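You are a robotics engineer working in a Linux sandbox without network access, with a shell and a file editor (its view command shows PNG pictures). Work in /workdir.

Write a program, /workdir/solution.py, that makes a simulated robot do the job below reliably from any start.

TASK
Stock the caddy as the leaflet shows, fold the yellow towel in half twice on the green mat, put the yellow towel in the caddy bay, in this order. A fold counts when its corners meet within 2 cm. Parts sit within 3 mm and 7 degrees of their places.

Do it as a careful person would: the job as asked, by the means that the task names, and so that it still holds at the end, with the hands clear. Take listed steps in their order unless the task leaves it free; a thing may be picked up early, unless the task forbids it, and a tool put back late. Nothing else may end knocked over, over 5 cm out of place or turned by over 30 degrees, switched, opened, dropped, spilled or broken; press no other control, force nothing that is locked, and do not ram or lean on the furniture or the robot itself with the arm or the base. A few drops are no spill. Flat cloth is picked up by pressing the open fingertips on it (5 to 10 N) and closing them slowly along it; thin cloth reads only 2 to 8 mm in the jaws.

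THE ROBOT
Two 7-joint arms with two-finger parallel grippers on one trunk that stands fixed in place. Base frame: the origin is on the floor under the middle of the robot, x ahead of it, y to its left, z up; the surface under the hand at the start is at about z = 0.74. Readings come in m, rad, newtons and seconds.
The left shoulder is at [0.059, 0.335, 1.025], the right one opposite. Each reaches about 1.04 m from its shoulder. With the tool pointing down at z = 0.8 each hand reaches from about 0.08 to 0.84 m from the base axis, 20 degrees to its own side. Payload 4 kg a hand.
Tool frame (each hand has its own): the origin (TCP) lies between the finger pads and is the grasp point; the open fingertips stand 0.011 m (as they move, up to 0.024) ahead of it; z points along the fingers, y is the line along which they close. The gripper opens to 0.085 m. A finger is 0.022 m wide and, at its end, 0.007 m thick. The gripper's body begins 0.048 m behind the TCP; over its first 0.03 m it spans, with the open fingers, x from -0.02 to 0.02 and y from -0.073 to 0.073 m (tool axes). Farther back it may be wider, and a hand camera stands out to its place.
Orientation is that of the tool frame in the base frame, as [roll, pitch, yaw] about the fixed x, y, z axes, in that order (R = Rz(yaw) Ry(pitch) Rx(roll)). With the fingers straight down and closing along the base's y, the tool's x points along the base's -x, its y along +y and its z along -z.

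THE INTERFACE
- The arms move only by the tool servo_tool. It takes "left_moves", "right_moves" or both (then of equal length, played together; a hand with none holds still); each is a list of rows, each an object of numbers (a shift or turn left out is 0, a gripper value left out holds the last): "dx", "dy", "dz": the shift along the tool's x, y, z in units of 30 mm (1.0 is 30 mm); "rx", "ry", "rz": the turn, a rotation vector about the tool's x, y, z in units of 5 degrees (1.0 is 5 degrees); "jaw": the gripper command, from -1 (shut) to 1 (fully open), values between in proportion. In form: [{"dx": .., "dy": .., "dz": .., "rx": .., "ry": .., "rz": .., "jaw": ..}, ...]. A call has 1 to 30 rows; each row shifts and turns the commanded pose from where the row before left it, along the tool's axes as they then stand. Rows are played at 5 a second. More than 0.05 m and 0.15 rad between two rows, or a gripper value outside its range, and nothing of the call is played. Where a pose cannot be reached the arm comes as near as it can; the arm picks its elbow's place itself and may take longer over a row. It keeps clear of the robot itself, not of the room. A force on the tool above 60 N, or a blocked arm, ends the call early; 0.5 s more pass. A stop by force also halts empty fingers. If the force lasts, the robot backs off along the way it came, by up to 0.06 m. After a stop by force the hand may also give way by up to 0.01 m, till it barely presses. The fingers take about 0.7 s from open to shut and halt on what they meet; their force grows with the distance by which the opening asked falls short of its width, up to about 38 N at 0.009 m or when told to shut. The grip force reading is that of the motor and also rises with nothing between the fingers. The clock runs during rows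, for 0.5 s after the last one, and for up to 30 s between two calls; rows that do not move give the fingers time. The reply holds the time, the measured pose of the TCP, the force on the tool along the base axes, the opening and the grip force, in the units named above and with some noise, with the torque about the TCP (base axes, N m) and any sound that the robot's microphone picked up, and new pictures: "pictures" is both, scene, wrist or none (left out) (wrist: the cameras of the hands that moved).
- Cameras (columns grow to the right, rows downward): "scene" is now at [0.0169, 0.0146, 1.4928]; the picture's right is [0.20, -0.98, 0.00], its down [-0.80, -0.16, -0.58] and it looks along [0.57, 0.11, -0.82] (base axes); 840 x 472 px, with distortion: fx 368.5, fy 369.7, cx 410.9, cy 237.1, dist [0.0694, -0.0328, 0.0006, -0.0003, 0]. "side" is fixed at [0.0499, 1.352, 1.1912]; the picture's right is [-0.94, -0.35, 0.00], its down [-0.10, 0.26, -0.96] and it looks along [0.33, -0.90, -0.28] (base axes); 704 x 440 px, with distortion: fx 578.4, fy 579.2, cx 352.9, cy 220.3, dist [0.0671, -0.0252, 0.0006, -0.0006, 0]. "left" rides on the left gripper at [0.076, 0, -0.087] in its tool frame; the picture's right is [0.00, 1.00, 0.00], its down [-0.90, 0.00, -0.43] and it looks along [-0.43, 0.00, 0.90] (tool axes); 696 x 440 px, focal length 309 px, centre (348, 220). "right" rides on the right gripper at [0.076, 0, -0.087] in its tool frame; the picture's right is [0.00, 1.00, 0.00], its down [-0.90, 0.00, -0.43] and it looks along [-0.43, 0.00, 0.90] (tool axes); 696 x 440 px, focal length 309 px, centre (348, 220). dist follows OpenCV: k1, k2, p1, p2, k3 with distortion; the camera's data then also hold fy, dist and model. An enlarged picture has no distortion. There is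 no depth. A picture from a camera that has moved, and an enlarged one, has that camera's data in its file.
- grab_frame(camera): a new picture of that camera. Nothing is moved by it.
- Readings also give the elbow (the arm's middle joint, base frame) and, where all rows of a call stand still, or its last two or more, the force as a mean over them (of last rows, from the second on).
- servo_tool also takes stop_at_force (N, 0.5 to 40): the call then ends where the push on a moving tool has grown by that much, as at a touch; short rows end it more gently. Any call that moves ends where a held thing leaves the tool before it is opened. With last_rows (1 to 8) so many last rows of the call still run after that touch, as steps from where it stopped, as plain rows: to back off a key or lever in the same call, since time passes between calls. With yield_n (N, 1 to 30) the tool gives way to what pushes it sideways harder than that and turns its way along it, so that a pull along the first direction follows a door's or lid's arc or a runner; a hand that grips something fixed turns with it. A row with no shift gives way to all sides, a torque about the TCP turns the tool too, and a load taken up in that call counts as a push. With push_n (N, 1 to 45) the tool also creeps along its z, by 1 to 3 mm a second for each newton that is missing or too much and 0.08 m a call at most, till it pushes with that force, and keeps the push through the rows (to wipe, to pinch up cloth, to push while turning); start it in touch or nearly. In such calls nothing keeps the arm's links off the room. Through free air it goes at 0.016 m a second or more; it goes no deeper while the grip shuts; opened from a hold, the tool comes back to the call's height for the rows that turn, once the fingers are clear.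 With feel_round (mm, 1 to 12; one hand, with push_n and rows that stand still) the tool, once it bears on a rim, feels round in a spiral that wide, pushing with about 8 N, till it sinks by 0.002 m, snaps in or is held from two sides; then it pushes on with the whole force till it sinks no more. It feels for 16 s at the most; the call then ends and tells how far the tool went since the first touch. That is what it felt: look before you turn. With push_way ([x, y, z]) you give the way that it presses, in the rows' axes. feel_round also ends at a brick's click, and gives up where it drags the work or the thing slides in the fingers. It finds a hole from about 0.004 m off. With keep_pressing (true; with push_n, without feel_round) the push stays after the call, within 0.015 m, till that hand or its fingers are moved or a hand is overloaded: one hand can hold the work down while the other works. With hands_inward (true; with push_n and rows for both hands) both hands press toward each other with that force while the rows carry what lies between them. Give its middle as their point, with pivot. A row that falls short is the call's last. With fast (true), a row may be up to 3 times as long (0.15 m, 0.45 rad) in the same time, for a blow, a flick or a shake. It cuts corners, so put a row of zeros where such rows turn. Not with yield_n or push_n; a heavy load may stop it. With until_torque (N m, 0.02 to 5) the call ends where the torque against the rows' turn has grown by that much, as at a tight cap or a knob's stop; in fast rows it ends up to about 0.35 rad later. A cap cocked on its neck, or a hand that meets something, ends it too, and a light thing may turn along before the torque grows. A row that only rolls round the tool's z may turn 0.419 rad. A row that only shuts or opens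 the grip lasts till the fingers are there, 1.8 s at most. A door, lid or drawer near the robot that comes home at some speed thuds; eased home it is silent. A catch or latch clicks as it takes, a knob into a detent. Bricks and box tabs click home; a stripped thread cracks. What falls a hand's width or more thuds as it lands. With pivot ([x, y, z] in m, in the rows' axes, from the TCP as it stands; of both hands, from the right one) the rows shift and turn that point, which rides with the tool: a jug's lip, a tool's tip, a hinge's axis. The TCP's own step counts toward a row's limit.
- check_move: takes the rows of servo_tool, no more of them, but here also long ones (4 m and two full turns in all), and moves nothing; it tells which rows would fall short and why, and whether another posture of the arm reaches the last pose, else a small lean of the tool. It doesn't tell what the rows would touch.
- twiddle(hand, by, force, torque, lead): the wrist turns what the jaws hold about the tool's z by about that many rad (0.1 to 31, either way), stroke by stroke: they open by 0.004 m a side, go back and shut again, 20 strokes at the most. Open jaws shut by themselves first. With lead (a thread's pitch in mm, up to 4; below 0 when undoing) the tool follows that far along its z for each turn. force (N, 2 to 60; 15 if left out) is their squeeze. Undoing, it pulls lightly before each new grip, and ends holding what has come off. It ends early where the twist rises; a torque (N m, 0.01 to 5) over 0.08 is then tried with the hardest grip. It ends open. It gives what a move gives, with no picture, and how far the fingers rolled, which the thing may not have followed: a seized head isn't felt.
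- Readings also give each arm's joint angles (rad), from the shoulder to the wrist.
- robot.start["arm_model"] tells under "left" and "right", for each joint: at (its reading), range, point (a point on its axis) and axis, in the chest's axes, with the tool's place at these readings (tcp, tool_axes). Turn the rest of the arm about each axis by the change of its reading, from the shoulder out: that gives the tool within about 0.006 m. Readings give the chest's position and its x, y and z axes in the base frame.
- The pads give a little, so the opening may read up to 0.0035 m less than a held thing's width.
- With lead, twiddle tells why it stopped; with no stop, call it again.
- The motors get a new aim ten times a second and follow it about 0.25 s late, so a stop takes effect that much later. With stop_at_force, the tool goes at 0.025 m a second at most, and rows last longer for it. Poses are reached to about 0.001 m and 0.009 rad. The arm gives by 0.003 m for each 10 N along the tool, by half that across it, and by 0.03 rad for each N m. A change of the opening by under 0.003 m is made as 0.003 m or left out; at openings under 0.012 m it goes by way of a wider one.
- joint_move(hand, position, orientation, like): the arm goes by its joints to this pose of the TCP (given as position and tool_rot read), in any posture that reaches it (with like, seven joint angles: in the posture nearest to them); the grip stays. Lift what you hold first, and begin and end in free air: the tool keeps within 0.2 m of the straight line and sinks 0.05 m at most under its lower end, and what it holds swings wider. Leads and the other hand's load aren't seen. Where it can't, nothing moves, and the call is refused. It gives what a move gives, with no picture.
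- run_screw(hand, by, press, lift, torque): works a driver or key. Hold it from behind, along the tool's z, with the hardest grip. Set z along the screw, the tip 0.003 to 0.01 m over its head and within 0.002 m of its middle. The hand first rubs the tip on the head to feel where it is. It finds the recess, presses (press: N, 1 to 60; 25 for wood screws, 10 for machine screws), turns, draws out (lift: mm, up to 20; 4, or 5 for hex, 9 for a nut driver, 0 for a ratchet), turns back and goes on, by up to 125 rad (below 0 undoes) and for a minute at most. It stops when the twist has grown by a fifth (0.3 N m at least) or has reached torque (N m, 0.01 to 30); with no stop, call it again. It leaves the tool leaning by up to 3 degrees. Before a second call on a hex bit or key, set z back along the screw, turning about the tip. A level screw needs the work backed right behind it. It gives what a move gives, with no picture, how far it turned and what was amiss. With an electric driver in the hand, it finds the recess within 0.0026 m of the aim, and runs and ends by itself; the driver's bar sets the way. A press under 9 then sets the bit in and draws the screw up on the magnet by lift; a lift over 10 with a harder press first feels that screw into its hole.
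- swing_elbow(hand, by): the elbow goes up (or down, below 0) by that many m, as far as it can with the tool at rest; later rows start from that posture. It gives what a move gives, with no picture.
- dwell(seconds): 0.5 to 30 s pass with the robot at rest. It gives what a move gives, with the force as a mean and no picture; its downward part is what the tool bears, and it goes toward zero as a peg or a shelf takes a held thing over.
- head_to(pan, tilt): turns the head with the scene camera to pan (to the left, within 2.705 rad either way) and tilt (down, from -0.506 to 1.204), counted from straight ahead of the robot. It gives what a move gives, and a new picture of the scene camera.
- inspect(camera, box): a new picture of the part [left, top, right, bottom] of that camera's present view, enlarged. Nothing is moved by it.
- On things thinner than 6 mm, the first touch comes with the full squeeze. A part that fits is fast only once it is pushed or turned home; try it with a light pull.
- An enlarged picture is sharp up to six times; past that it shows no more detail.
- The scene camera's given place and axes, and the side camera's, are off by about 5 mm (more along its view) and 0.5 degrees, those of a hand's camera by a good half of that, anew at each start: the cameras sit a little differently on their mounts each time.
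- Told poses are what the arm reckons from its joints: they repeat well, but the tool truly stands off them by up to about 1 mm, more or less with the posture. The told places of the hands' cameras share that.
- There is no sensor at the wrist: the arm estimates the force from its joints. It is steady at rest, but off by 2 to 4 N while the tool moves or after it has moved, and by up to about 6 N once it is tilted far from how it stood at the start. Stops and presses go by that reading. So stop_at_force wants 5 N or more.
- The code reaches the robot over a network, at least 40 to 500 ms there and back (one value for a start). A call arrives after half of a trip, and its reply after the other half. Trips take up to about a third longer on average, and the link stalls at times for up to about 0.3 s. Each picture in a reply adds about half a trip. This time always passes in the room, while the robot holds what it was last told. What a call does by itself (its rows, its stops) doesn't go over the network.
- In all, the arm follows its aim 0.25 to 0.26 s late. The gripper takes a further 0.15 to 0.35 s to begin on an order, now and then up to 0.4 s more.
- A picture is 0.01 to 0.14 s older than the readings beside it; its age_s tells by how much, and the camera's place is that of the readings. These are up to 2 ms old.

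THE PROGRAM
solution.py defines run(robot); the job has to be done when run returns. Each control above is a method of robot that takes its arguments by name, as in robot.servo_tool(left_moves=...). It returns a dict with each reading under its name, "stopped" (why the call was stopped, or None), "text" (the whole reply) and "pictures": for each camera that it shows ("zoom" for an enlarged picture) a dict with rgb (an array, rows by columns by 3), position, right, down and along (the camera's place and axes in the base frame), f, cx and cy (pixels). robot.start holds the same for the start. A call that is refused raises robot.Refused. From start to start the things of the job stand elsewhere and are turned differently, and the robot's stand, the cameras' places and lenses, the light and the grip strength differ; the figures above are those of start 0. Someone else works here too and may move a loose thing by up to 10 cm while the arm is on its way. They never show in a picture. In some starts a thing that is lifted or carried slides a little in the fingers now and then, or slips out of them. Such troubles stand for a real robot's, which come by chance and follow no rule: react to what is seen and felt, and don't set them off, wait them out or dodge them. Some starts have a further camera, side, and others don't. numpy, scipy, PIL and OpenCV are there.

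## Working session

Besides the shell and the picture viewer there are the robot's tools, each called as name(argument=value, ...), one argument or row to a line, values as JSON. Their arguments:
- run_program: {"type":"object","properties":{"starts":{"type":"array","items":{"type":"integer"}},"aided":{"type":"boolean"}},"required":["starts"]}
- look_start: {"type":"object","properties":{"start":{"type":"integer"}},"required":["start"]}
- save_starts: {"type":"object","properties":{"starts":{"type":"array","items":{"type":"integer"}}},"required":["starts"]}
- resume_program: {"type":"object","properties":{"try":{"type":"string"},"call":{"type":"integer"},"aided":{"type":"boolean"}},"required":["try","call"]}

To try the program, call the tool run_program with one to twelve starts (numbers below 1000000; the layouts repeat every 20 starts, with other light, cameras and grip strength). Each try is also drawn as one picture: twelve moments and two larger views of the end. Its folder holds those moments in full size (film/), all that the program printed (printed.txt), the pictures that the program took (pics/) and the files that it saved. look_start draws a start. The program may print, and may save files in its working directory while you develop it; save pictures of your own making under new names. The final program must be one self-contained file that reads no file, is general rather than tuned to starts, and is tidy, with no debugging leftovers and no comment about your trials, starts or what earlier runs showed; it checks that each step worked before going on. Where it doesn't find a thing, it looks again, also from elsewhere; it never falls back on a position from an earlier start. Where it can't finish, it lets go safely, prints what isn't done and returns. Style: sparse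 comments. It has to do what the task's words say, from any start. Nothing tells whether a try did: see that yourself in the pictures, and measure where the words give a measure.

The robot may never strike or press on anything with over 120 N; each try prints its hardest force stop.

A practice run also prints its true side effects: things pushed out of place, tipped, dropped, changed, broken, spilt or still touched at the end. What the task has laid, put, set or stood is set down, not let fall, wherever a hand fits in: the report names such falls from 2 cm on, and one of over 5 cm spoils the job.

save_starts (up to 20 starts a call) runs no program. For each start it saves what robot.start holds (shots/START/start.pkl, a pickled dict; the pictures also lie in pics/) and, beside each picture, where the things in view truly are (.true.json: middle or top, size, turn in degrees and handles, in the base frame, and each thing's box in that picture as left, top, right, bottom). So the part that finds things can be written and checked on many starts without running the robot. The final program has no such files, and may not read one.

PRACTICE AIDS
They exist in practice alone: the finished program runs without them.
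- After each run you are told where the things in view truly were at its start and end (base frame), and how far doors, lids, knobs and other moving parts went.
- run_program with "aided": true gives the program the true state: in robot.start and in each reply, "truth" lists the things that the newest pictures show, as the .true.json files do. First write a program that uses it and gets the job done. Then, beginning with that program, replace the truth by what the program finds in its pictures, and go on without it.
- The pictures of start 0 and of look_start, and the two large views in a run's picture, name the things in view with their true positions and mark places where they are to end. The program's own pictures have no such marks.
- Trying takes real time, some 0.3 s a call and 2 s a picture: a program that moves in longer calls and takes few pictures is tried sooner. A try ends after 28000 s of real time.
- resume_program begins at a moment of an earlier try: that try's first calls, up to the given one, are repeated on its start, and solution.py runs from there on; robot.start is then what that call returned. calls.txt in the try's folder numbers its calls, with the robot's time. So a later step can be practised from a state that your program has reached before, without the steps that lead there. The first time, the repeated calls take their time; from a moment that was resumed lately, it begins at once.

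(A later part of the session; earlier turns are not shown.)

```bash
cd /workdir && ls && cat src/base.py
```

```text
__pycache__
exp
grid.py
mk.sh
mont.py
pics
runs
shots
solution.py
src
start0
tmp
import cv2
import numpy as np
from scipy import ndimage
from scipy.optimize import least_squares
from scipy.spatial.transform import Rotation as Rot

HANDS = ("left", "right")
DOWN = np.diag([-1.0, 1.0, -1.0])
MAX_OPEN = 0.085
UP = np.array([0.0, 0.0, 1.0])
SHOULDER = {"left": np.array([0.059, 0.335, 1.025]), "right": np.array([0.059, -0.335, 1.025])}
ROLL_SIGN = {"left": -1, "right": 1}
UPPER_ARM, FOREARM, WRIST_TO_TCP = 0.421, 0.314, 0.31


def unit(v):
    v = np.asarray(v, float)
    return v / (np.linalg.norm(v) + 1e-12)


def norm(v):
    return float(np.linalg.norm(v))


def wrap(a):
    return (a + np.pi) % (2 * np.pi) - np.pi


def heading(a):
    return np.array([np.cos(a), np.sin(a)])


def bearing(v):
    return float(np.arctan2(v[1], v[0]))


def at(xy, z):
    return np.array([xy[0], xy[1], z], float)


def turn(axis, angle):
    return Rot.from_rotvec(unit(axis) * angle).as_matrix()


def down(yaw, lean=(0.0, 0.0)):
    """Fingers down, leaning toward the level vector lean by its length; at yaw 0 the camera is on the robot's side."""
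    return Rot.from_rotvec([lean[1], -lean[0], 0.0]).as_matrix() @ turn(UP, yaw) @ DOWN


def yaw_lean(R):
    lean = unit(R[:2, 2]) * np.arccos(np.clip(-R[2, 2], -1, 1))
    upright = Rot.from_rotvec([lean[1], -lean[0], 0.0]).as_matrix().T @ R
    return float(np.arctan2(-upright[0, 1], upright[1, 1])), lean


def outward(hand, p):
    return bearing(np.asarray(p)[:2] - SHOULDER[hand][:2])


def elbow_and_wrist(hand, p, R):
    wrist = p - WRIST_TO_TCP * R[:, 2]
    v = wrist - SHOULDER[hand]
    d = norm(v)
    slope = np.arcsin(v[2] / d) + np.arccos(np.clip((d * d + UPPER_ARM ** 2 - FOREARM ** 2) / (2 * d * UPPER_ARM), -1, 1))
    return SHOULDER[hand] + UPPER_ARM * at(unit(v[:2]) * np.cos(slope), np.sin(slope)), wrist


def in_reach(hand, p, R, margin=0.03):
    elbow, wrist = elbow_and_wrist(hand, p, R)
    return 0.27 < norm(wrist - SHOULDER[hand]) < UPPER_ARM + FOREARM - margin and unit(wrist - elbow) @ R[:, 2] > np.cos(1.9)


def arm_balls(hand, p, R):
    elbow, wrist = elbow_and_wrist(hand, p, R)
    return np.c_[np.r_[np.linspace(SHOULDER[hand], elbow, 6), np.linspace(elbow, wrist, 5)], np.linspace(0.1, 0.06, 11)]


def reaching(hand, p, yaw, lean=(0.0, 0.0)):
    """This orientation, leaning outward or inward by as much as it takes to reach p."""
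    for extra in sorted(np.arange(-1.2, 1.2, 0.04), key=abs):
        R = down(yaw, np.asarray(lean) + extra * heading(outward(hand, p)))
        if in_reach(hand, np.asarray(p, float), R):
            return R
    return down(yaw, lean)


def tip(w):
    """How far the fingertips stand ahead of the TCP at this opening."""
    return 0.011 + 0.055 * (np.sqrt(1 - ((w / 2 - 0.005) / 0.057) ** 2) - 0.753)


def hand_balls(p, R, w):
    """Fingers, gripper, cameras and wrist as rows of centre and radius; the fingers come first."""
    balls = [(0, s * (w / 2 + 0.004), z, 0.012) for z in (0.005, -0.012) for s in (-1, 1)]
    for s in (-1, 1):
        balls += [(0, s * (w / 2 + 0.008), -0.03, 0.017), (0, s * (w / 4 + 0.034), -0.06, 0.02), (0.055, s * 0.028, -0.152, 0.025)]
    balls += [(0, 0, -0.09, 0.04), (0, 0, -0.13, 0.042), (0, 0, -0.18, 0.042), (0, 0, -0.24, 0.055), (0, 0, -0.31, 0.07)]
    balls = np.array(balls + [(0.076, 0, -0.1, 0.02)])
    return np.c_[p + balls[:, :3] @ R.T, balls[:, 3]]


def gap_to_posts(balls, posts):
    """The least distance to upright cylinders given as rows of x, y, radius, top."""
    if not len(posts):
        return 1.0
    posts = np.asarray(posts, float)
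    aside = np.linalg.norm(balls[:, None, :2] - posts[:, :2], axis=-1) - posts[:, 2]
    above = balls[:, None, 2] - posts[:, 3]
    return float((np.hypot(np.maximum(aside, 0), np.maximum(above, 0)) - balls[:, None, 3]).min())


def gap_between(a, b):
    return float((np.linalg.norm(a[:, None, :3] - b[:, :3], axis=-1) - a[:, None, 3] - b[:, 3]).min())


def roll(hand, p, yaw):
    """The last joint's turn from its natural place; its stops lie near half a turn either way."""
    return wrap(yaw - outward(hand, p) - np.pi)


class View:
    """A picture with its camera."""

    def __init__(self, pic):
        self.rgb = np.ascontiguousarray(pic["rgb"])
        self.pos = np.array(pic["position"], float)
        u, _, vt = np.linalg.svd(np.array([pic["right"], pic["down"], pic["along"]], float).T)
        self.R = u @ vt
        self.K = np.array([[pic["f"], 0, pic["cx"]], [0, pic.get("fy", pic["f"]), pic["cy"]], [0, 0, 1]], float)
        self.dist = np.array(pic.get("dist", np.zeros(5)), float)

    def project(self, points):
        c = (np.asarray(points, float) - self.pos) @ self.R
        z = np.maximum(c[..., 2], 1e-3)
        x, y = c[..., 0] / z, c[..., 1] / z
        if self.dist.any():
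            k1, k2, p1, p2, k3 = self.dist
            r2 = x * x + y * y
            q = np.minimum(r2, 2.5)
            s = 1 + q * (k1 + q * (k2 + q * k3))
            x, y = x * s + 2 * p1 * x * y + p2 * (r2 + 2 * x * x), y * s + p1 * (r2 + 2 * y * y) + 2 * p2 * x * y
        return np.stack([self.K[0, 0] * x + self.K[0, 2], self.K[1, 1] * y + self.K[1, 2]], -1)

    def rays(self, pixels):
        px = np.asarray(pixels, float)
        n = cv2.undistortPoints(px.reshape(-1, 1, 2), self.K, self.dist).reshape(-1, 2)
        d = np.c_[n, np.ones(len(n))] @ self.R.T
        return (d / np.linalg.norm(d, axis=1, keepdims=True)).reshape(px.shape[:-1] + (3,))

    def on_level(self, pixels, z):
        d = self.rays(pixels)
        return self.pos + d * ((z - self.pos[2]) / d[..., 2:3])

    def sample(self, points, image=None):
        px = self.project(points).astype(np.float32)
        return cv2.remap(self.rgb if image is None else image, px[..., 0], px[..., 1], cv2.INTER_LINEAR)


class Body:
    """The robot with its last readings."""

    def __init__(self, robot):
        self.robot = robot
        self.state = {}
        self.note(robot.start)
        self.jaw = {h: 2 * min(self.width(h), MAX_OPEN) / MAX_OPEN - 1 for h in HANDS}

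    def note(self, reply):
        self.state.update(reply)
        return reply

    def pos(self, hand):
        return np.array(self.state[hand + "_position"], float)

    def rot(self, hand):
        return Rot.from_euler("xyz", self.state[hand + "_tool_rot"]).as_matrix()

    def width(self, hand):
        return self.state[hand + "_gripper_width"]

    def force(self, hand):
        return np.array(self.state[hand + "_force"], float)

    def joints(self, hand):
        return np.array(self.state[hand + "_joint angles"], float)

    def rows(self, paths, speed=0.2, spin=0.7):
        """Rows through each hand's waypoints (position, orientation, opening); None keeps a value.

        The yaw is unwrapped so that the last joint never has to pass its stop.
        """
        now = {}
        for h in paths:
            yaw, lean = yaw_lean(self.rot(h))
            by_joint = np.pi + ROLL_SIGN[h] * self.joints(h)[6] + outward(h, self.pos(h))
            now[h] = np.r_[self.pos(h), by_joint + wrap(yaw - by_joint), lean, self.jaw[h]]
        out = {h: [] for h in paths}
        for points in zip(*paths.values()):
            goal, n = {}, 1.0
            for h, point in zip(paths, points):
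                p, R, w = (tuple(point) + (None, None))[:3]
                g = goal[h] = now[h].copy()
                if p is not None:
                    g[:3] = p
                if R is not None:
                    yaw, g[4:6] = yaw_lean(R)
                    g[3] = outward(h, g) + (yaw - outward(h, g)) % (2 * np.pi)
                if w is not None:
                    g[6] = np.clip(2 * w / MAX_OPEN - 1, -1, 1)
                d = g - now[h]
                n = max(n, 5 * norm(d[:3]) / speed, 5 * (abs(d[3]) + norm(d[4:6])) / spin)
            for h in paths:
                line = np.linspace(now[h], goal[h], int(np.ceil(n - 1e-6)) + 1)
                for a, b in zip(line, line[1:]):
                    Ra, Rb = down(a[3], a[4:6]), down(b[3], b[4:6])
                    step = np.r_[Ra.T @ (b - a)[:3] / 0.03, Rot.from_matrix(Ra.T @ Rb).as_rotvec(degrees=True) / 5, b[6]]
                    out[h].append(dict(zip(("dx", "dy", "dz", "rx", "ry", "rz", "jaw"), map(float, step))))
            now = goal
        return out

    def play(self, rows, pictures=None, **options):
        n = len(next(iter(rows.values())))
        for i in range(0, n, 30):
            call = {h + "_moves": r[i:i + 30] for h, r in rows.items()}
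            if pictures and i + 30 >= n:
                call["pictures"] = pictures
            reply = self.note(self.robot.servo_tool(**call, **options))
            for h, r in rows.items():
                self.jaw[h] = r[i:i + 30][-1]["jaw"]
            if reply["stopped"]:
                break
        return reply

    def go(self, paths, speed=0.2, spin=0.7, **options):
        return self.play(self.rows(paths, speed, spin), **options)

    def move(self, hand, p=None, R=None, w=None, **options):
        return self.go({hand: [(p, R, w)]}, **options)
```

```bash
cd /workdir && cat src/see.py src/cloth.py exp/dbg.py
```

```text
class Plan:
    """A level grid of points round a centre; rows run along x and columns along y."""

    def __init__(self, centre, half, step, z):
        self.n = 2 * int(half / step) + 1
        self.step, self.z = step, z
        self.origin = np.asarray(centre[:2], float) - step * (self.n // 2)
        i, j = np.mgrid[:self.n, :self.n]
        self.points = np.dstack([self.origin[0] + step * i, self.origin[1] + step * j, np.full(i.shape, z)])

    def xy(self, cols_rows):
        return self.origin + self.step * np.asarray(cols_rows, float)[..., ::-1]

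    def cell(self, xy):
        return ((np.asarray(xy, float)[..., :2] - self.origin) / self.step)[..., ::-1]

    def fill(self, polygon):
        mask = np.zeros((self.n, self.n), np.uint8)
        cv2.fillPoly(mask, [np.round(16 * self.cell(polygon)).astype(np.int32)], 1, shift=4)
        return mask > 0


def disc(r):
    return cv2.getStructuringElement(cv2.MORPH_ELLIPSE, (2 * r + 1, 2 * r + 1))


def opened(mask, r):
    return cv2.morphologyEx(mask.astype(np.uint8), cv2.MORPH_OPEN, disc(r)) > 0


def closed(mask, r):
    return cv2.morphologyEx(mask.astype(np.uint8), cv2.MORPH_CLOSE, disc(r)) > 0


def grown(mask, r):
    return (cv2.dilate if r > 0 else cv2.erode)(mask.astype(np.uint8), disc(abs(r))) > 0


def largest(mask):
    labels, n = ndimage.label(mask)
    return labels == 1 + np.argmax(np.bincount(labels.ravel())[1:]) if n else mask


def outline(mask):
    contours = cv2.findContours(mask.astype(np.uint8), cv2.RETR_EXTERNAL, cv2.CHAIN_APPROX_NONE)[0]
    return max(contours, key=len)[:, 0].astype(float)


def chroma(rgb, blur=1.0):
    """Log ratios red over green and green over blue, and the brightness."""
    f = cv2.GaussianBlur(rgb.astype(np.float32), (0, 0), blur) + 4
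    return np.log(f[..., 0] / f[..., 1]), np.log(f[..., 1] / f[..., 2]), f.mean(-1)


TABLE, MAT = 0.74, 0.742
SIDE = 0.30
PINCH = 0.04


def left_of(v):
    return np.array([-v[1], v[0]])


class Cloth:
    """The towel's outline as seen from above."""

    def __init__(self, view, mat, z=MAT + 0.003):
        self.plan = plan = Plan(mat, 0.36, 0.0015, z)
        rg, gb, light = chroma(view.sample(plan.points))
        on_mat = np.abs(plan.points[..., :2] - mat[:2]).max(-1) < 0.195
        green = on_mat & (light > 15) & (rg < np.percentile(rg[on_mat], 20) + 0.08)
        rg, gb = rg - np.median(rg[green]), gb - np.median(gb[green])
        yellow = (gb > 0.42) & (rg > 0.12) & (rg < 0.65) | on_mat & (rg > 0.2) & (gb > 0.05)
        self.mask = ndimage.binary_fill_holes(largest(closed(opened(yellow, 2), 2)))
        self.area = self.mask.sum() * plan.step ** 2
        if self.area < 0.002:
            return
        self.depth = ndimage.distance_transform_edt(self.mask) * plan.step
        rim = ndimage.gaussian_filter1d(plan.xy(outline(self.mask)), 1.5, axis=0, mode="wrap")
        if np.sum(rim[:, 0] * np.roll(rim[:, 1], -1) - rim[:, 1] * np.roll(rim[:, 0], -1)) < 0:
            rim = rim[::-1]
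        run = np.r_[0, np.cumsum(np.linalg.norm(np.diff(rim, axis=0), axis=1))]
        self.rim = np.c_[tuple(np.interp(np.arange(0, run[-1], 0.002), run, c) for c in rim.T)]
        self.centre = plan.points[self.mask][:, :2].mean(0)

    def inside(self, xy):
        c = self.plan.cell(xy)
        return ndimage.map_coordinates(self.depth, [c[..., 1], c[..., 0]], order=1)

    def bend(self, k):
        """The left turn of the outline at each point, between chords of k points."""
        a, b = self.rim - np.roll(self.rim, k, 0), np.roll(self.rim, -k, 0) - self.rim
        return np.arctan2(a[:, 0] * b[:, 1] - a[:, 1] * b[:, 0], (a * b).sum(1))

    def tips(self):
        """Points that stick out: index on the outline, and how much each is like a free corner."""
        near, mid, far = self.bend(6), self.bend(14), self.bend(30)
        both = near + mid
        peaks = np.flatnonzero((both == ndimage.maximum_filter1d(both, 21, mode="wrap")) & (both > 0.7))
        odd = ((near - 1.4) ** 2 + (mid - 1.5) ** 2 + (far - 1.55) ** 2) / 0.35 ** 2
        return [(i, float(np.exp(-odd[i] / 2))) for i in peaks]

    def inward(self, i):
        n = len(self.rim)
        return left_of(unit(self.rim[(i + 14) % n] - self.rim[i - 14]))

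    def stray(self, i, j):
        """How far the outline from i on to j strays from a straight line."""
        part = np.roll(self.rim, -i, 0)[:(j - i) % len(self.rim) + 1]
        return float(np.abs((part - part[0]) @ left_of(unit(part[-1] - part[0]))).max())

    def foothold(self, corner, closing, w):
        """The point nearest to the corner at which both fingertips rest on cloth."""
        grid = corner + np.mgrid[-0.07:0.07:0.002, -0.07:0.07:0.002].reshape(2, -1).T
        tips = np.array([s * (w / 2 + 0.003) * closing + t * left_of(closing) for s in (-1, 1) for t in (-0.007, 0.007)])
        lack = np.maximum(0.003 - self.inside(grid[:, None] + tips), 0).sum(1)
        return grid[np.argmin(np.linalg.norm(grid - corner, axis=1) + 12 * lack)]


def log(*a):
    with open("log.txt", "a") as f:
        print(*a, file=f)


def thing(b, name):
    for t in b.state.get("truth", []):
        if t["name"] == name:
            return t


def towel(b):
    return thing(b, "yellow towel")


def mm(v):
    return np.round(np.asarray(v, float) * 1000).astype(int).tolist()


def show(b, tag="", hands=HANDS):
    s = b.state
    log(tag, "t", s["clock"], (s.get("stopped") or "")[:70])
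    for h in hands:
        y, l = yaw_lean(b.rot(h))
        log("   ", h, mm(s[h + "_position"]), "yaw %.0f lean %.0f" % (np.degrees(y), np.degrees(norm(l))), "F", s[h + "_force"], "w", s[h + "_gripper_width"], "g", s[h + "_grasp_force"])
    t = towel(b)
    if t:
        log("    towel", mm(t["own_corners"]), t["lies_open"], t["top_z"])


def snap(b, name, reply, cam):
    cv2.imwrite(name + ".jpg", reply["pictures"][cam]["rgb"][:, :, ::-1])


STARTS = {0: [0.508, 0.193, 1.005], 1: [0.45, 0.095, 1.029], 2: [0.453, 0.084, 1.061], 3: [0.452, 0.084, 1.046], 4: [0.527, 0.132, 0.983], 5: [0.376, 0.025, 1.019], 6: [0.446, 0.108, 1.071], 7: [0.416, 0.197, 1.076], 8: [0.447, 0.108, 1.051], 9: [0.376, 0.011, 0.992], 10: [0.437, 0.143, 1.067], 11: [0.449, 0.097, 1.047], 12: [0.454, 0.074, 1.091], 13: [0.52, 0.159, 1.017], 14: [0.455, 0.068, 1.055], 15: [0.451, 0.093, 1.083], 16: [0.514, 0.176, 1.03], 17: [0.505, 0.2, 1.036], 18: [0.375, 0.033, 1.035], 19: [0.449, 0.097, 1.035]}


def which(robot):
    return min(STARTS, key=lambda k: norm(np.subtract(STARTS[k], robot.start["left_position"])))


def drawing(name, v, c, marks=()):
    im = v.sample(c.plan.points)[:, :, ::-1].copy()
    for p in marks:
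        cv2.circle(im, tuple(map(int, c.plan.cell(p))), 5, (255, 0, 0), 2)
    im = im[::-1, ::-1].copy()
    n = c.plan.n - 1
    for i, q in c.tips():
        p = (n - c.plan.cell(c.rim[i])).astype(int)
        cv2.circle(im, tuple(map(int, p)), 3, (0, 0, 255), 1)
        cv2.putText(im, '%d' % (q * 100), (int(p[0]) + 4, int(p[1])), 0, 0.45, (255, 255, 255), 1)
    im = im[50:-50, 50:-50].copy()
    cv2.putText(im, '%.2f' % (c.area / .09), (320, 16), 0, 0.6, (255, 255, 255), 2)
    cv2.imwrite(name + ".jpg", im)


_note = Body.note


def note(self, reply):
    for line in reply.get("text", "").split("\n"):
        if not line.startswith(("clock", "left_", "right_", "chest", "head", "left joints", "right joints", "taken")) and "times; it has" not in line and line:
            log("      >", reply.get("clock"), line[:260])
    return _note(self, reply)


Body.note = note
```

```bash
cd /workdir && cat exp/t9.py exp/e9.py; cat mk.sh mont.py grid.py
```

```text
def survey(b, mat):
    o = outward("left", mat)
    p = at(mat[:2] - 0.12 * heading(o), 1.12)
    q = np.array([min(mat[0], 0.5), mat[1] - 0.42, 1.05])
    b.go({"left": [(p, down(o + np.pi, 0.42 * heading(o)), 0.085)], "right": [(q, down(outward("right", q) + np.pi), 0.05)]}, speed=0.24)
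    return View(b.note(b.robot.grab_frame(camera="left"))["pictures"]["left"])


def holds(cloth, hand, corner, closing, posts, then=0.0, w=PINCH):
    """Ways to pinch near this corner, best first, as cost, point and orientation."""
    found = []
    for off in np.radians([0, 10, -10, 20, -20, 30, -30, 45, -45, 60, -60, 75, -75, 90]):
        xy = cloth.foothold(corner, heading(closing + off), w)
        for yaw in (closing + off + np.pi / 2, closing + off - np.pi / 2):
            r = roll(hand, xy, yaw)
            if abs(r) > 2.6 or abs(r + then) > 2.45:
                continue
            for lean in np.arange(-0.5, 0.9, 0.1):
                R = down(yaw, -lean * heading(yaw))
                p = at(xy, MAT + 0.011 * abs(np.sin(lean))) - tip(w) * R[:, 2]
                balls = hand_balls(p, R, w)
                if in_reach(hand, p, R) and in_reach(hand, p + 0.07 * UP, R) and gap_to_posts(balls, posts) > 0.008:
                    found.append((abs(off) + 0.5 * abs(lean) + 0.05 * abs(r) + 10 * norm(xy - corner), p, R, np.r_[balls, arm_balls(hand, p, R)]))
    return sorted(found, key=lambda f: f[0])


def pinch(b, grips, inward, w=PINCH, force=6):
    over = {h: at(p[:2] + [0, 0.05 * (h == "left") - 0.025], 0.93) for h, (p, R) in grips.items()}
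    b.go({h: [(over[h], reaching(h, over[h], *yaw_lean(R)), w), (p + 0.07 * UP, R), (p + 0.005 * UP,)] for h, (p, R) in grips.items()}, speed=0.22)
    rows = {}
    for h, (p, R) in grips.items():
        share = float(np.clip(1.4 * R[:2, 1] @ inward[h], -1, 1))
        ws = np.linspace(w, 0.012, int(w / 0.007))
        rows[h] = [{"jaw": b.jaw[h]}] * 3 + [{"dy": share * (a - c) / 2 / 0.03, "jaw": 2 * c / MAX_OPEN - 1} for a, c in zip(ws, ws[1:])]
    b.play(rows, push_n=force)
    b.go({h: [(b.pos(h) + z * UP, None, 0.0) for z in (0.001, 0.0015, 0.002, 0.0025, 0.003, 0.0035, 0.004, 0.006, 0.012)] for h in grips})
    show(b, "pinched", list(grips))


def pair(cloth, mat, posts, a, c, ia, ic, beta=np.pi / 2):
    best = None
    for (l, il), (r, ir) in (((a, ia), (c, ic)), ((c, ic), (a, ia))):
        e = unit(l - r)
        swing = wrap(np.pi / 2 - bearing(e))
        if abs(swing) > 2.0:
            continue
        n = left_of(e) * np.sign(left_of(e) @ (cloth.centre - l))
        ls = holds(cloth, "left", l, bearing(np.cos(beta) * e + np.sin(beta) * n), posts, swing)
        rs = holds(cloth, "right", r, bearing(-np.cos(beta) * e + np.sin(beta) * n), posts, swing)
        options = sorted(((f[0] + g[0] + 0.2 * abs(swing), i, j) for i, f in enumerate(ls) for j, g in enumerate(rs)))
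        for cost, i, j in options[:3000]:
            if gap_between(ls[i][3], rs[j][3]) > 0.025:
                if best is None or cost < best[0]:
                    best = cost, {"left": ls[i][1:3], "right": rs[j][1:3]}, {"left": il, "right": ir}, n, {"left": l, "right": r}
                break
    return best


def tips_of(b, h):
    return b.pos(h) + 0.024 * b.rot(h)[:, 2]


def release(b, hands, away, sweep=0.02, w=0.045):
    P = {h: b.pos(h) for h in hands}
    b.go({h: [(P[h] + at(away * w / 2 * k / 3, 0), None, w * k / 3) for k in (1, 2, 3)] + [(P[h] + at(away * (w / 2 + sweep * k / 3), 0),) for k in (1, 2, 3)] +
          [(P[h] + at(away * (w / 2 + sweep + 0.01), 0.04),), (P[h] + at(away * (w / 2 + sweep), 0.2), reaching(h, P[h] + at(away * (w / 2 + sweep), 0.2), *yaw_lean(b.rot(h))))] for h in hands})


def spread(b, mat, grips, inward, n, corners, tag, fold=None):
    pinch(b, grips, inward)
    b.go({h: [(b.pos(h) + 0.02 * UP,)] for h in HANDS})
    if min(b.width(h) for h in HANDS) < 0.001:
        log("MISSED")
        b.go({h: [(b.pos(h) - 0.02 * UP,)] for h in HANDS})
        release(b, HANDS, -n)
        return False
    tips = {h: tips_of(b, h) for h in HANDS}
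    e = (tips["left"] - tips["right"])[:2]
    mid, half, swing = (tips["left"] + tips["right"])[:2] / 2, norm(e) / 2, wrap(np.pi / 2 - bearing(e))
    yaws = {h: yaw_lean(b.rot(h)) for h in HANDS}
    body = np.sign((turn(UP, swing) @ at(n, 0))[0])
    log("held", {h: (mm((tips[h][:2] - corners[h]) @ n), mm((tips[h][:2] - corners[h]) @ unit(e))) for h in HANDS}, "apart", mm(2 * half))

    def pose(xy, z, half, share=1.0):
        out = {}
        for h, s in zip(HANDS, (1, -1)):
            q = at(xy + s * half * heading(bearing(e) + share * swing), z)
            l = (turn(UP, share * swing) @ at(yaws[h][1], 0))[:2] * (1 - 0.5 * share)
            R = reaching(h, q + 0.024 * UP, yaws[h][0] + share * swing, l)
            out[h] = (q - 0.024 * R[:, 2], R)
        return out

    def path(*steps):
        return {h: [s[h] for s in steps] for h in HANDS}

    y = mat[1] - 0.01
    trail = -body if fold == "plain" else body
    hang = np.array([mat[0] - 0.025 + 0.17 * trail, y])
    h0 = min(half - 0.008, 0.12)
    b.go(path(pose(mid, 0.9, half - 0.008, 0), *[pose(mid + (hang - mid) * k, 0.9 + 0.19 * min(1, 2 * k), h0, k) for k in (0.25, 0.5, 0.75, 1)]), speed=0.15)
    r = b.go(path(pose(hang, 1.09, 0.2)), stop_at_force=5)
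    taut = norm(tips_of(b, "left") - tips_of(b, "right")) / 2
    show(b, "taut %.3f body %d swing %.0f" % (2 * taut, body, np.degrees(swing)))
    half = taut - 0.003
    x = lambda d: hang - [trail * d, 0]
    if not fold:
        b.go(path(pose(x(0.0), 1.04, half), pose(x(0.24), 0.80, half), pose(x(0.28), 0.76, half), pose(x(0.30), 0.748, half)), speed=0.12)
        show(b, "laid")
        release(b, HANDS, np.array([-trail, 0.0]))
        return False
    b.go(path(pose(x(0.0), 1.04, half), pose(x(0.22), 0.83, half), pose(x(0.29), 0.79, half)), speed=0.12)
    show(b, "laid")
    cs = np.array(towel(b)["own_corners"])
    tail = cs[np.argsort(-trail * cs[:, 0])[:2], :2]
    goal = tail.mean(0) - [trail * 0.035, 0]
    g = lambda d: goal - [trail * d, 0]
    r = b.go(path(pose(g(0.19), 0.82, half), pose(g(0.12), 0.85, half), pose(g(0.08), 0.835, half)), speed=0.1, pictures="wrist")
    show(b, "apex")
    b.go(path(pose(g(0.02), 0.77, half), pose(g(0.0), 0.752, half)), speed=0.08)
    show(b, "folded")
    release(b, HANDS, np.array([trail, 0.0]))
    return True


def shake_out(b, cloth, mat, posts, i):
    corner, inward = cloth.rim[i], cloth.inward(i)
    o = bearing(inward)
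    _, p, R, _ = holds(cloth, "left", corner, o, posts)[0]
    pinch(b, {"left": (p, R)}, {"left": inward})
    way = unit([0.3, 1.0])
    yaw = yaw_lean(R)[0] + bearing(-way) - o
    if abs(roll("left", mat, yaw)) > 2.5:
        yaw += np.pi
    hang = mat[:2] - 0.17 * way - [0.03, 0]
    P = lambda xy, z: (at(xy, z), reaching("left", at(xy, z), yaw))
    b.go({"left": [(p + 0.1 * UP,), P(p[:2], 1.1), P(hang, 1.22)]})
    b.go({"left": [P(hang, 1.15), P(hang + 0.30 * way, 0.83), P(hang + 0.36 * way, 0.775)]}, speed=0.12)
    show(b, "dragged", ["left"])
    release(b, ["left"], way, 0.0)


def look(b, mat, tag):
    v = survey(b, mat)
    cloth = Cloth(v, mat)
    log("=== ", tag, "area %.2f" % (cloth.area / 0.09), towel(b)["lies_open"], mm(towel(b)["own_corners"]))
    return v, cloth




def spine_grips(P, closing, posts):
    ways = {}
    for h in HANDS:
        ways[h] = []
        for yaw in (closing + np.pi / 2, closing - np.pi / 2):
            for lean in np.arange(-0.5, 0.9, 0.05):
                R = down(yaw, -lean * heading(yaw))
                p = at(P[h], MAT + 0.002 + 0.011 * abs(np.sin(lean))) - tip(0.04) * R[:, 2]
                balls = hand_balls(p, R, 0.04)
                if in_reach(h, p, R) and in_reach(h, p + 0.07 * UP, R) and gap_to_posts(balls, posts) > 0.008:
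                    ways[h].append((lean ** 2 + 0.01 * abs(roll(h, p, yaw)), p, R, np.r_[balls, arm_balls(h, p, R)]))
    for cost, f, g in sorted(((f[0] + g[0], f, g) for f in ways["left"] for g in ways["right"]), key=lambda t: t[0]):
        if gap_between(f[3], g[3]) > 0.03:
            log("grips", [(np.degrees(yaw_lean(x[2])[0]).round(), np.degrees(yaw_lean(x[2])[1]).round()) for x in (f, g)])
            return {"left": f[1:3], "right": g[1:3]}


def spine_op(b, grips, length, end, way, tag, z=MAT, inward=None, w=0.04, drag=0.02):
    """Lift by the pinched line and lay it with that line at end, travelling along way."""
    pinch(b, grips, inward or {h: np.zeros(2) for h in HANDS}, w)
    tips = {h: tips_of(b, h) for h in HANDS}
    e = (tips["left"] - tips["right"])[:2]
    mid, half = (tips["left"] + tips["right"])[:2] / 2, norm(e) / 2
    swing = min((wrap(bearing(s * left_of(way)) - bearing(e)) for s in (1, -1)), key=lambda a: abs(a + 0.3))
    yaws = {h: yaw_lean(b.rot(h)) for h in HANDS}

    def pose(xy, z, share=1.0):
        out = {}
        for h, s in zip(HANDS, (1, -1)):
            q = at(xy + s * half * heading(bearing(e) + share * swing), z)
            l = (turn(UP, share * swing) @ at(yaws[h][1], 0))[:2] * (1 - (0.8 if half > 0.1 else 0) * share)
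            R = reaching(h, q + 0.024 * UP, yaws[h][0] + share * swing, l)
            out[h] = (q - 0.024 * R[:, 2], R)
        return out

    def path(*steps):
        return {h: [s[h] for s in steps] for h in HANDS}

    hang = end - (length + drag) * way
    top = MAT + length + 0.06
    b.go(path(pose(mid, top, 0), *[pose(mid + (hang - mid) * k, top, k) for k in (0.25, 0.5, 0.75, 1)]), speed=0.1, spin=0.5)
    r = b.note(b.robot.dwell(seconds=1.0))
    r = b.go(path(pose(hang, z + length + 0.005)), speed=0.1, pictures="scene")
    show(b, "hang")
    b.go(path(pose(end - (0.03 + drag) * way, z + 0.04), pose(end - drag / 2 * way, z + 0.014), pose(end, z + 0.01)), speed=0.08)
    show(b, "laid")
    P = {h: b.pos(h) for h in HANDS}
    b.go({h: [(P[h] + at(0.004 * k * way, 0), None, 0.012 * k) for k in (1, 2, 3)] + [(P[h] + at(0.013 * way, 0.002),), (P[h] + at(0.02 * way, 0.04),), (P[h] + at(0.02 * way, 0.16), reaching(h, P[h] + at(0.02 * way, 0.16), *yaw_lean(b.rot(h))))] for h in HANDS}, speed=0.1)
    b.go({h: [(b.pos(h) + [0, s * 0.08, 0.02], reaching(h, b.pos(h) + [0, s * 0.08, 0.02], *yaw_lean(b.rot(h))))] for h, s in zip(HANDS, (1, -1))})


def run(robot):
    b = Body(robot)
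    c = np.array(thing(b, "tractor caddy")["centre"])
    mat = c + [0.025, 0.345, 0]
    posts = [(c[0] + dx, c[1] + 0.09, 0.022, 0.775) for dx in np.arange(-0.14, 0.15, 0.02)]
    X, Y = np.eye(2)
    cs = np.array(towel(b)["own_corners"])[:, :2]
    cs = cs[np.argsort(-cs[:, 1])]
    l, r = cs[:2].mean(0), cs[2:].mean(0)
    e = unit(l - r)
    length = (norm(cs[0] - cs[1]) + norm(cs[2] - cs[3])) / 4
    spine_op(b, spine_grips({"left": l - 0.016 * e, "right": r + 0.016 * e}, bearing(e) + np.pi / 2, posts), length - 0.02, mat[:2] + [-0.03, -0.11], -Y, "a")
    v, cloth = look(b, mat, "F1")
    drawing("it6", v, cloth)
    (cx, cy), (a1, a2), ang = cv2.minAreaRect((cloth.rim * 1000).astype(np.float32))
    e = heading(np.radians(ang + (0 if a1 < a2 else 90)))
    e *= np.sign(e[1])
    m = np.array([cx, cy]) / 1000
    across = cloth.rim[np.abs((cloth.rim - m) @ left_of(e)) < 0.02] @ e - m @ e
    spine_op(b, spine_grips({"left": m + (across.max() - 0.022) * e, "right": m + (across.min() + 0.02) * e}, bearing(e) + np.pi / 2, posts), max(a1, a2) / 2000 - 0.02, mat[:2] + [-0.08, -0.04], -X, "b")
    v, cloth = look(b, mat, "F2")
    drawing("it7", v, cloth)
    lo, hi = np.percentile(cloth.rim, [8, 92], axis=0)
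    bay = c[:2] - [0.056, 0]
    spine_op(b, spine_grips({"left": [lo[0] + 0.022, hi[1] - 0.02], "right": [lo[0] + 0.022, lo[1] + 0.02]}, 0.0, posts), hi[0] - lo[0] - 0.04, bay - [0.045, 0], -X, "c", 0.748, {h: X for h in HANDS})
    v = survey(b, mat - [0, 0.15, 0])
    log("=== BAY", towel(b)["lies_open"], mm(towel(b)["own_corners"]))
    cv2.imwrite("it8.jpg", v.sample(Plan(bay, 0.19, 0.001, 0.75).points)[::-1, ::-1, ::-1])
#!/bin/bash
cat "$@" > /workdir/solution.py
python3 -m py_compile /workdir/solution.py
import sys, glob, cv2, numpy as np, os
# usage: mont.py run[,run] cols width pattern...
cols=int(sys.argv[2]); W=int(sys.argv[3]); H=int(W*float(os.environ.get('AR',0.6)))
fs=[]
for r in sys.argv[1].split(','):
  for d in ([r] if os.path.isdir(r) else [f'runs/{r}'] if os.path.isdir(f'runs/{r}') else sorted(glob.glob(f'runs/{r}*'))):
    for p in sys.argv[4:]:
        fs+=sorted(glob.glob(f'{d}/pics/{p}*.png')) or sorted(glob.glob(f'{d}/{p}*.png')) or sorted(glob.glob(f'{d}/{p}*.jpg'))
ims=[]
for f in fs:
    im=cv2.imread(f); s=min(W/im.shape[1],H/im.shape[0])
    im=cv2.resize(im,None,fx=s,fy=s,interpolation=cv2.INTER_AREA if s<1 else cv2.INTER_CUBIC)
    c=np.zeros((H,W,3),np.uint8); c[:min(H,im.shape[0]),:min(W,im.shape[1])]=im[:H,:W]
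    n=f.split('/')[1].split('start')[-1]+':'+os.path.basename(f)[:-4]
    cv2.putText(c,n,(4,14),0,0.45,(0,0,0),3); cv2.putText(c,n,(4,14),0,0.45,(255,255,255),1)
    ims.append(c)
while len(ims)%cols: ims.append(np.zeros((H,W,3),np.uint8))
cv2.imwrite(os.environ.get('OUT','tmp/m.png'),np.vstack([np.hstack(ims[i:i+cols]) for i in range(0,len(ims),cols)]))
print(len(fs))
import cv2,numpy as np,sys,glob,os
run=sys.argv[1]; W=int(sys.argv[2]); pat=sys.argv[3] if len(sys.argv)>3 else 'it*.jpg'
rows=[]
for d in sorted(glob.glob(f'runs/{run}_start*'),key=lambda d:int(d.split('start')[1])):
    r=[]
    for f in sorted(glob.glob(f'{d}/{pat}')):
        im=cv2.resize(cv2.imread(f),(W,W),interpolation=cv2.INTER_AREA)
        cv2.putText(im,d.split('start')[1]+':'+os.path.basename(f)[:-4],(2,14),0,0.5,(255,255,255),2); r.append(im)
    rows+=r
n=int(os.environ.get('COLS',2000//W))
while len(rows)%n: rows.append(np.zeros((W,W,3),np.uint8))
cv2.imwrite('tmp/m.png',np.vstack([np.hstack(rows[i:i+n]) for i in range(0,len(rows),n)]))
```

resume_program(
  try="010_start9",
  call=29,
  aided=true,
)

```text
start 9: the program ran to its end; ended at 183 s after 33 calls; force stops 0; side effects: none; picture: runs/015_start9/film.png
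truly, at the start (base frame, m): mix oil bottle middle [0.531, -0.394, 0.789], turned 168.0 degrees; mix oil bottle middle [0.428, -0.384, 0.789], turned -172.0 degrees; fuel stabilizer bottle middle [0.61, -0.5, 0.796], turned 11.0 degrees; grease jar middle [0.677, -0.365, 0.769], turned -105.0 degrees; plug socket middle [0.35, -0.535, 0.771], turned -89.0 degrees; long spark plug middle [0.36, -0.382, 0.787], turned 0.0 degrees; long spark plug middle [0.36, -0.43, 0.787], turned 0.0 degrees; tire gauge middle [0.36, -0.478, 0.808], turned 0.0 degrees; yellow towel middle [0.54, 0.152, 0.762], its own corners [[0.523, 0.165, 0.743], [0.498, 0.055, 0.775], [0.495, 0.051, 0.782], [0.634, 0.211, 0.743]], 27% lying open; green mat top [0.5, 0.135, 0.742], turned -90.0 degrees; caddy bay top [0.419, -0.21, 0.744], turned -90.0 degrees; tractor caddy middle [0.475, -0.21, 0.757], turned -90.0 degrees
truly, at the end (base frame, m): mix oil bottle middle [0.531, -0.394, 0.789], turned 168.0 degrees; mix oil bottle middle [0.428, -0.384, 0.789], turned -172.0 degrees; fuel stabilizer bottle middle [0.61, -0.5, 0.796], turned 11.0 degrees; grease jar middle [0.677, -0.365, 0.769], turned -105.0 degrees; plug socket middle [0.35, -0.535, 0.771], turned -89.0 degrees; long spark plug middle [0.36, -0.382, 0.787], turned 0.0 degrees; long spark plug middle [0.36, -0.43, 0.787], turned 0.0 degrees; tire gauge middle [0.36, -0.478, 0.808], turned 0.0 degrees; yellow towel middle [0.459, -0.12, 0.766], its own corners [[0.461, -0.107, 0.777], [0.45, -0.111, 0.771], [0.558, -0.034, 0.743], [0.506, -0.012, 0.753]], 25% lying open; green mat top [0.5, 0.135, 0.742], turned -90.0 degrees; caddy bay top [0.419, -0.21, 0.744], turned -90.0 degrees; tractor caddy middle [0.475, -0.21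, 0.757], turned -90.0 degrees; leaflet middle [0.83, -0.299, 0.873], turned -93.0 degrees
```

```bash
cd /workdir && cat runs/015_start9/log.txt; ls runs/015_start9 runs/015_start9/pics; AR=1 python3 mont.py 015_start9 3 500 it
```

```text
grips [(np.float64(82.0), array([0., 0.])), (np.float64(-98.0), array([-0., -0.]))]
pinched t 96.8 
    left [526, 246, 777] yaw 82 lean 0 F [-2.1, -1.6, -1.2] w 0.0023 g 3.7
    right [493, 3, 776] yaw -97 lean 0 F [0.0, 0.7, 0.0] w 0.0029 g 8.4
    towel [[359, -16, 743], [383, 264, 743], [660, 266, 744], [639, -25, 743]] 0.89 0.766
hang t 105.8 
    left [593, 177, 904] yaw -0 lean 0 F [-0.8, -0.3, 1.0] w 0.0023 g 3.8
    right [348, 178, 902] yaw 180 lean 0 F [2.2, 0.4, -1.7] w 0.0029 g 8.1
    towel [[316, 184, 747], [590, 167, 745], [623, 156, 750], [342, 158, 743]] 0.14 0.892
laid t 109.2 
    left [593, 26, 775] yaw 0 lean 0 F [-1.7, 1.2, -0.4] w 0.0029 g 3.7
    right [347, 25, 777] yaw -180 lean 0 F [-0.3, 1.8, 1.4] w 0.0029 g 8.5
    towel [[313, 158, 745], [589, 165, 743], [627, 156, 743], [342, 158, 743]] 0.49 0.763
===  F1 area 0.56 0.52 [[313, 157, 745], [589, 164, 743], [627, 156, 743], [342, 158, 743]]
grips [(np.float64(-90.0), array([ 0., -6.])), (np.float64(90.0), array([-0.,  3.]))]
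pinched t 131.0 
    left [470, 156, 776] yaw -90 lean 5 F [-1.7, 0.4, -0.7] w 0.0023 g 22.8
    right [468, 28, 777] yaw 90 lean 3 F [0.6, -0.3, -0.2] w 0.0023 g 22.9
    towel [[325, 152, 743], [581, 169, 743], [624, 145, 743], [337, 160, 743]] 0.47 0.771
hang t 138.1 
    left [576, 159, 906] yaw -89 lean 5 F [-0.9, 0.5, -1.2] w 0.0023 g 23.2
    right [577, 32, 908] yaw 91 lean 3 F [0.8, -0.6, -1.1] w 0.0021 g 22.6
    towel [[577, 147, 743], [570, 158, 774], [595, 72, 752], [553, 46, 745]] 0.16 0.901
laid t 141.6 
    left [420, 158, 777] yaw -89 lean 6 F [0.1, -0.2, 1.5] w 0.0023 g 22.9
    right [423, 32, 778] yaw 91 lean 3 F [3.0, 1.3, 4.8] w 0.0029 g 22.4
    towel [[556, 154, 763], [533, 178, 743], [600, 74, 743], [555, 47, 743]] 0.29 0.782
===  F2 area 0.36 0.31 [[556, 156, 760], [529, 180, 743], [600, 74, 743], [555, 47, 743]]
grips [(np.float64(-90.0), array([ 0., -3.])), (np.float64(-90.0), array([ 0., -0.]))]
      > 158.4 stopped in row 7 (right hand): the held thing left the tool; the commanded pose is now the measured one
pinched t 160.8 
    left [441, 160, 781] yaw -90 lean 3 F [-1.8, 1.0, -3.2] w 0.0044 g 23.3
    right [441, -4, 778] yaw -90 lean 0 F [0.0, -0.2, -1.7] w 0.0 g 18.6
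    towel [[555, 158, 757], [519, 184, 743], [600, 74, 743], [555, 47, 743]] 0.29 0.783
hang t 170.1 
    left [538, -128, 921] yaw -91 lean 3 F [-3.0, -0.5, -0.6] w 0.0044 g 23.0
    right [537, -292, 921] yaw -90 lean 0 F [0.6, -1.2, -1.7] w 0.0 g 19.2
    towel [[514, -104, 786], [532, -108, 827], [555, -16, 743], [514, 1, 752]] 0.21 0.913
laid t 173.6 
    left [374, -128, 782] yaw -90 lean 3 F [-0.4, 0.3, -0.8] w 0.0044 g 23.3
    right [374, -290, 781] yaw -91 lean 0 F [-2.5, 1.9, -1.3] w 0.0 g 18.6
    towel [[464, -107, 776], [453, -110, 770], [559, -32, 743], [509, -11, 753]] 0.23 0.809
=== BAY 0.25 [[461, -107, 777], [450, -111, 771], [558, -34, 743], [506, -12, 753]]
runs/015_start9:
calls.txt
film
film.png
it6.jpg
it7.jpg
it8.jpg
log.txt
pics
printed.txt
solution.py

runs/015_start9/pics:
045_left.json
045_left.png
053_scene.json
053_scene.png
060_left.json
060_left.png
068_scene.json
068_scene.png
074_left.json
074_left.png
082_scene.json
082_scene.png
088_left.json
088_left.png
3
```

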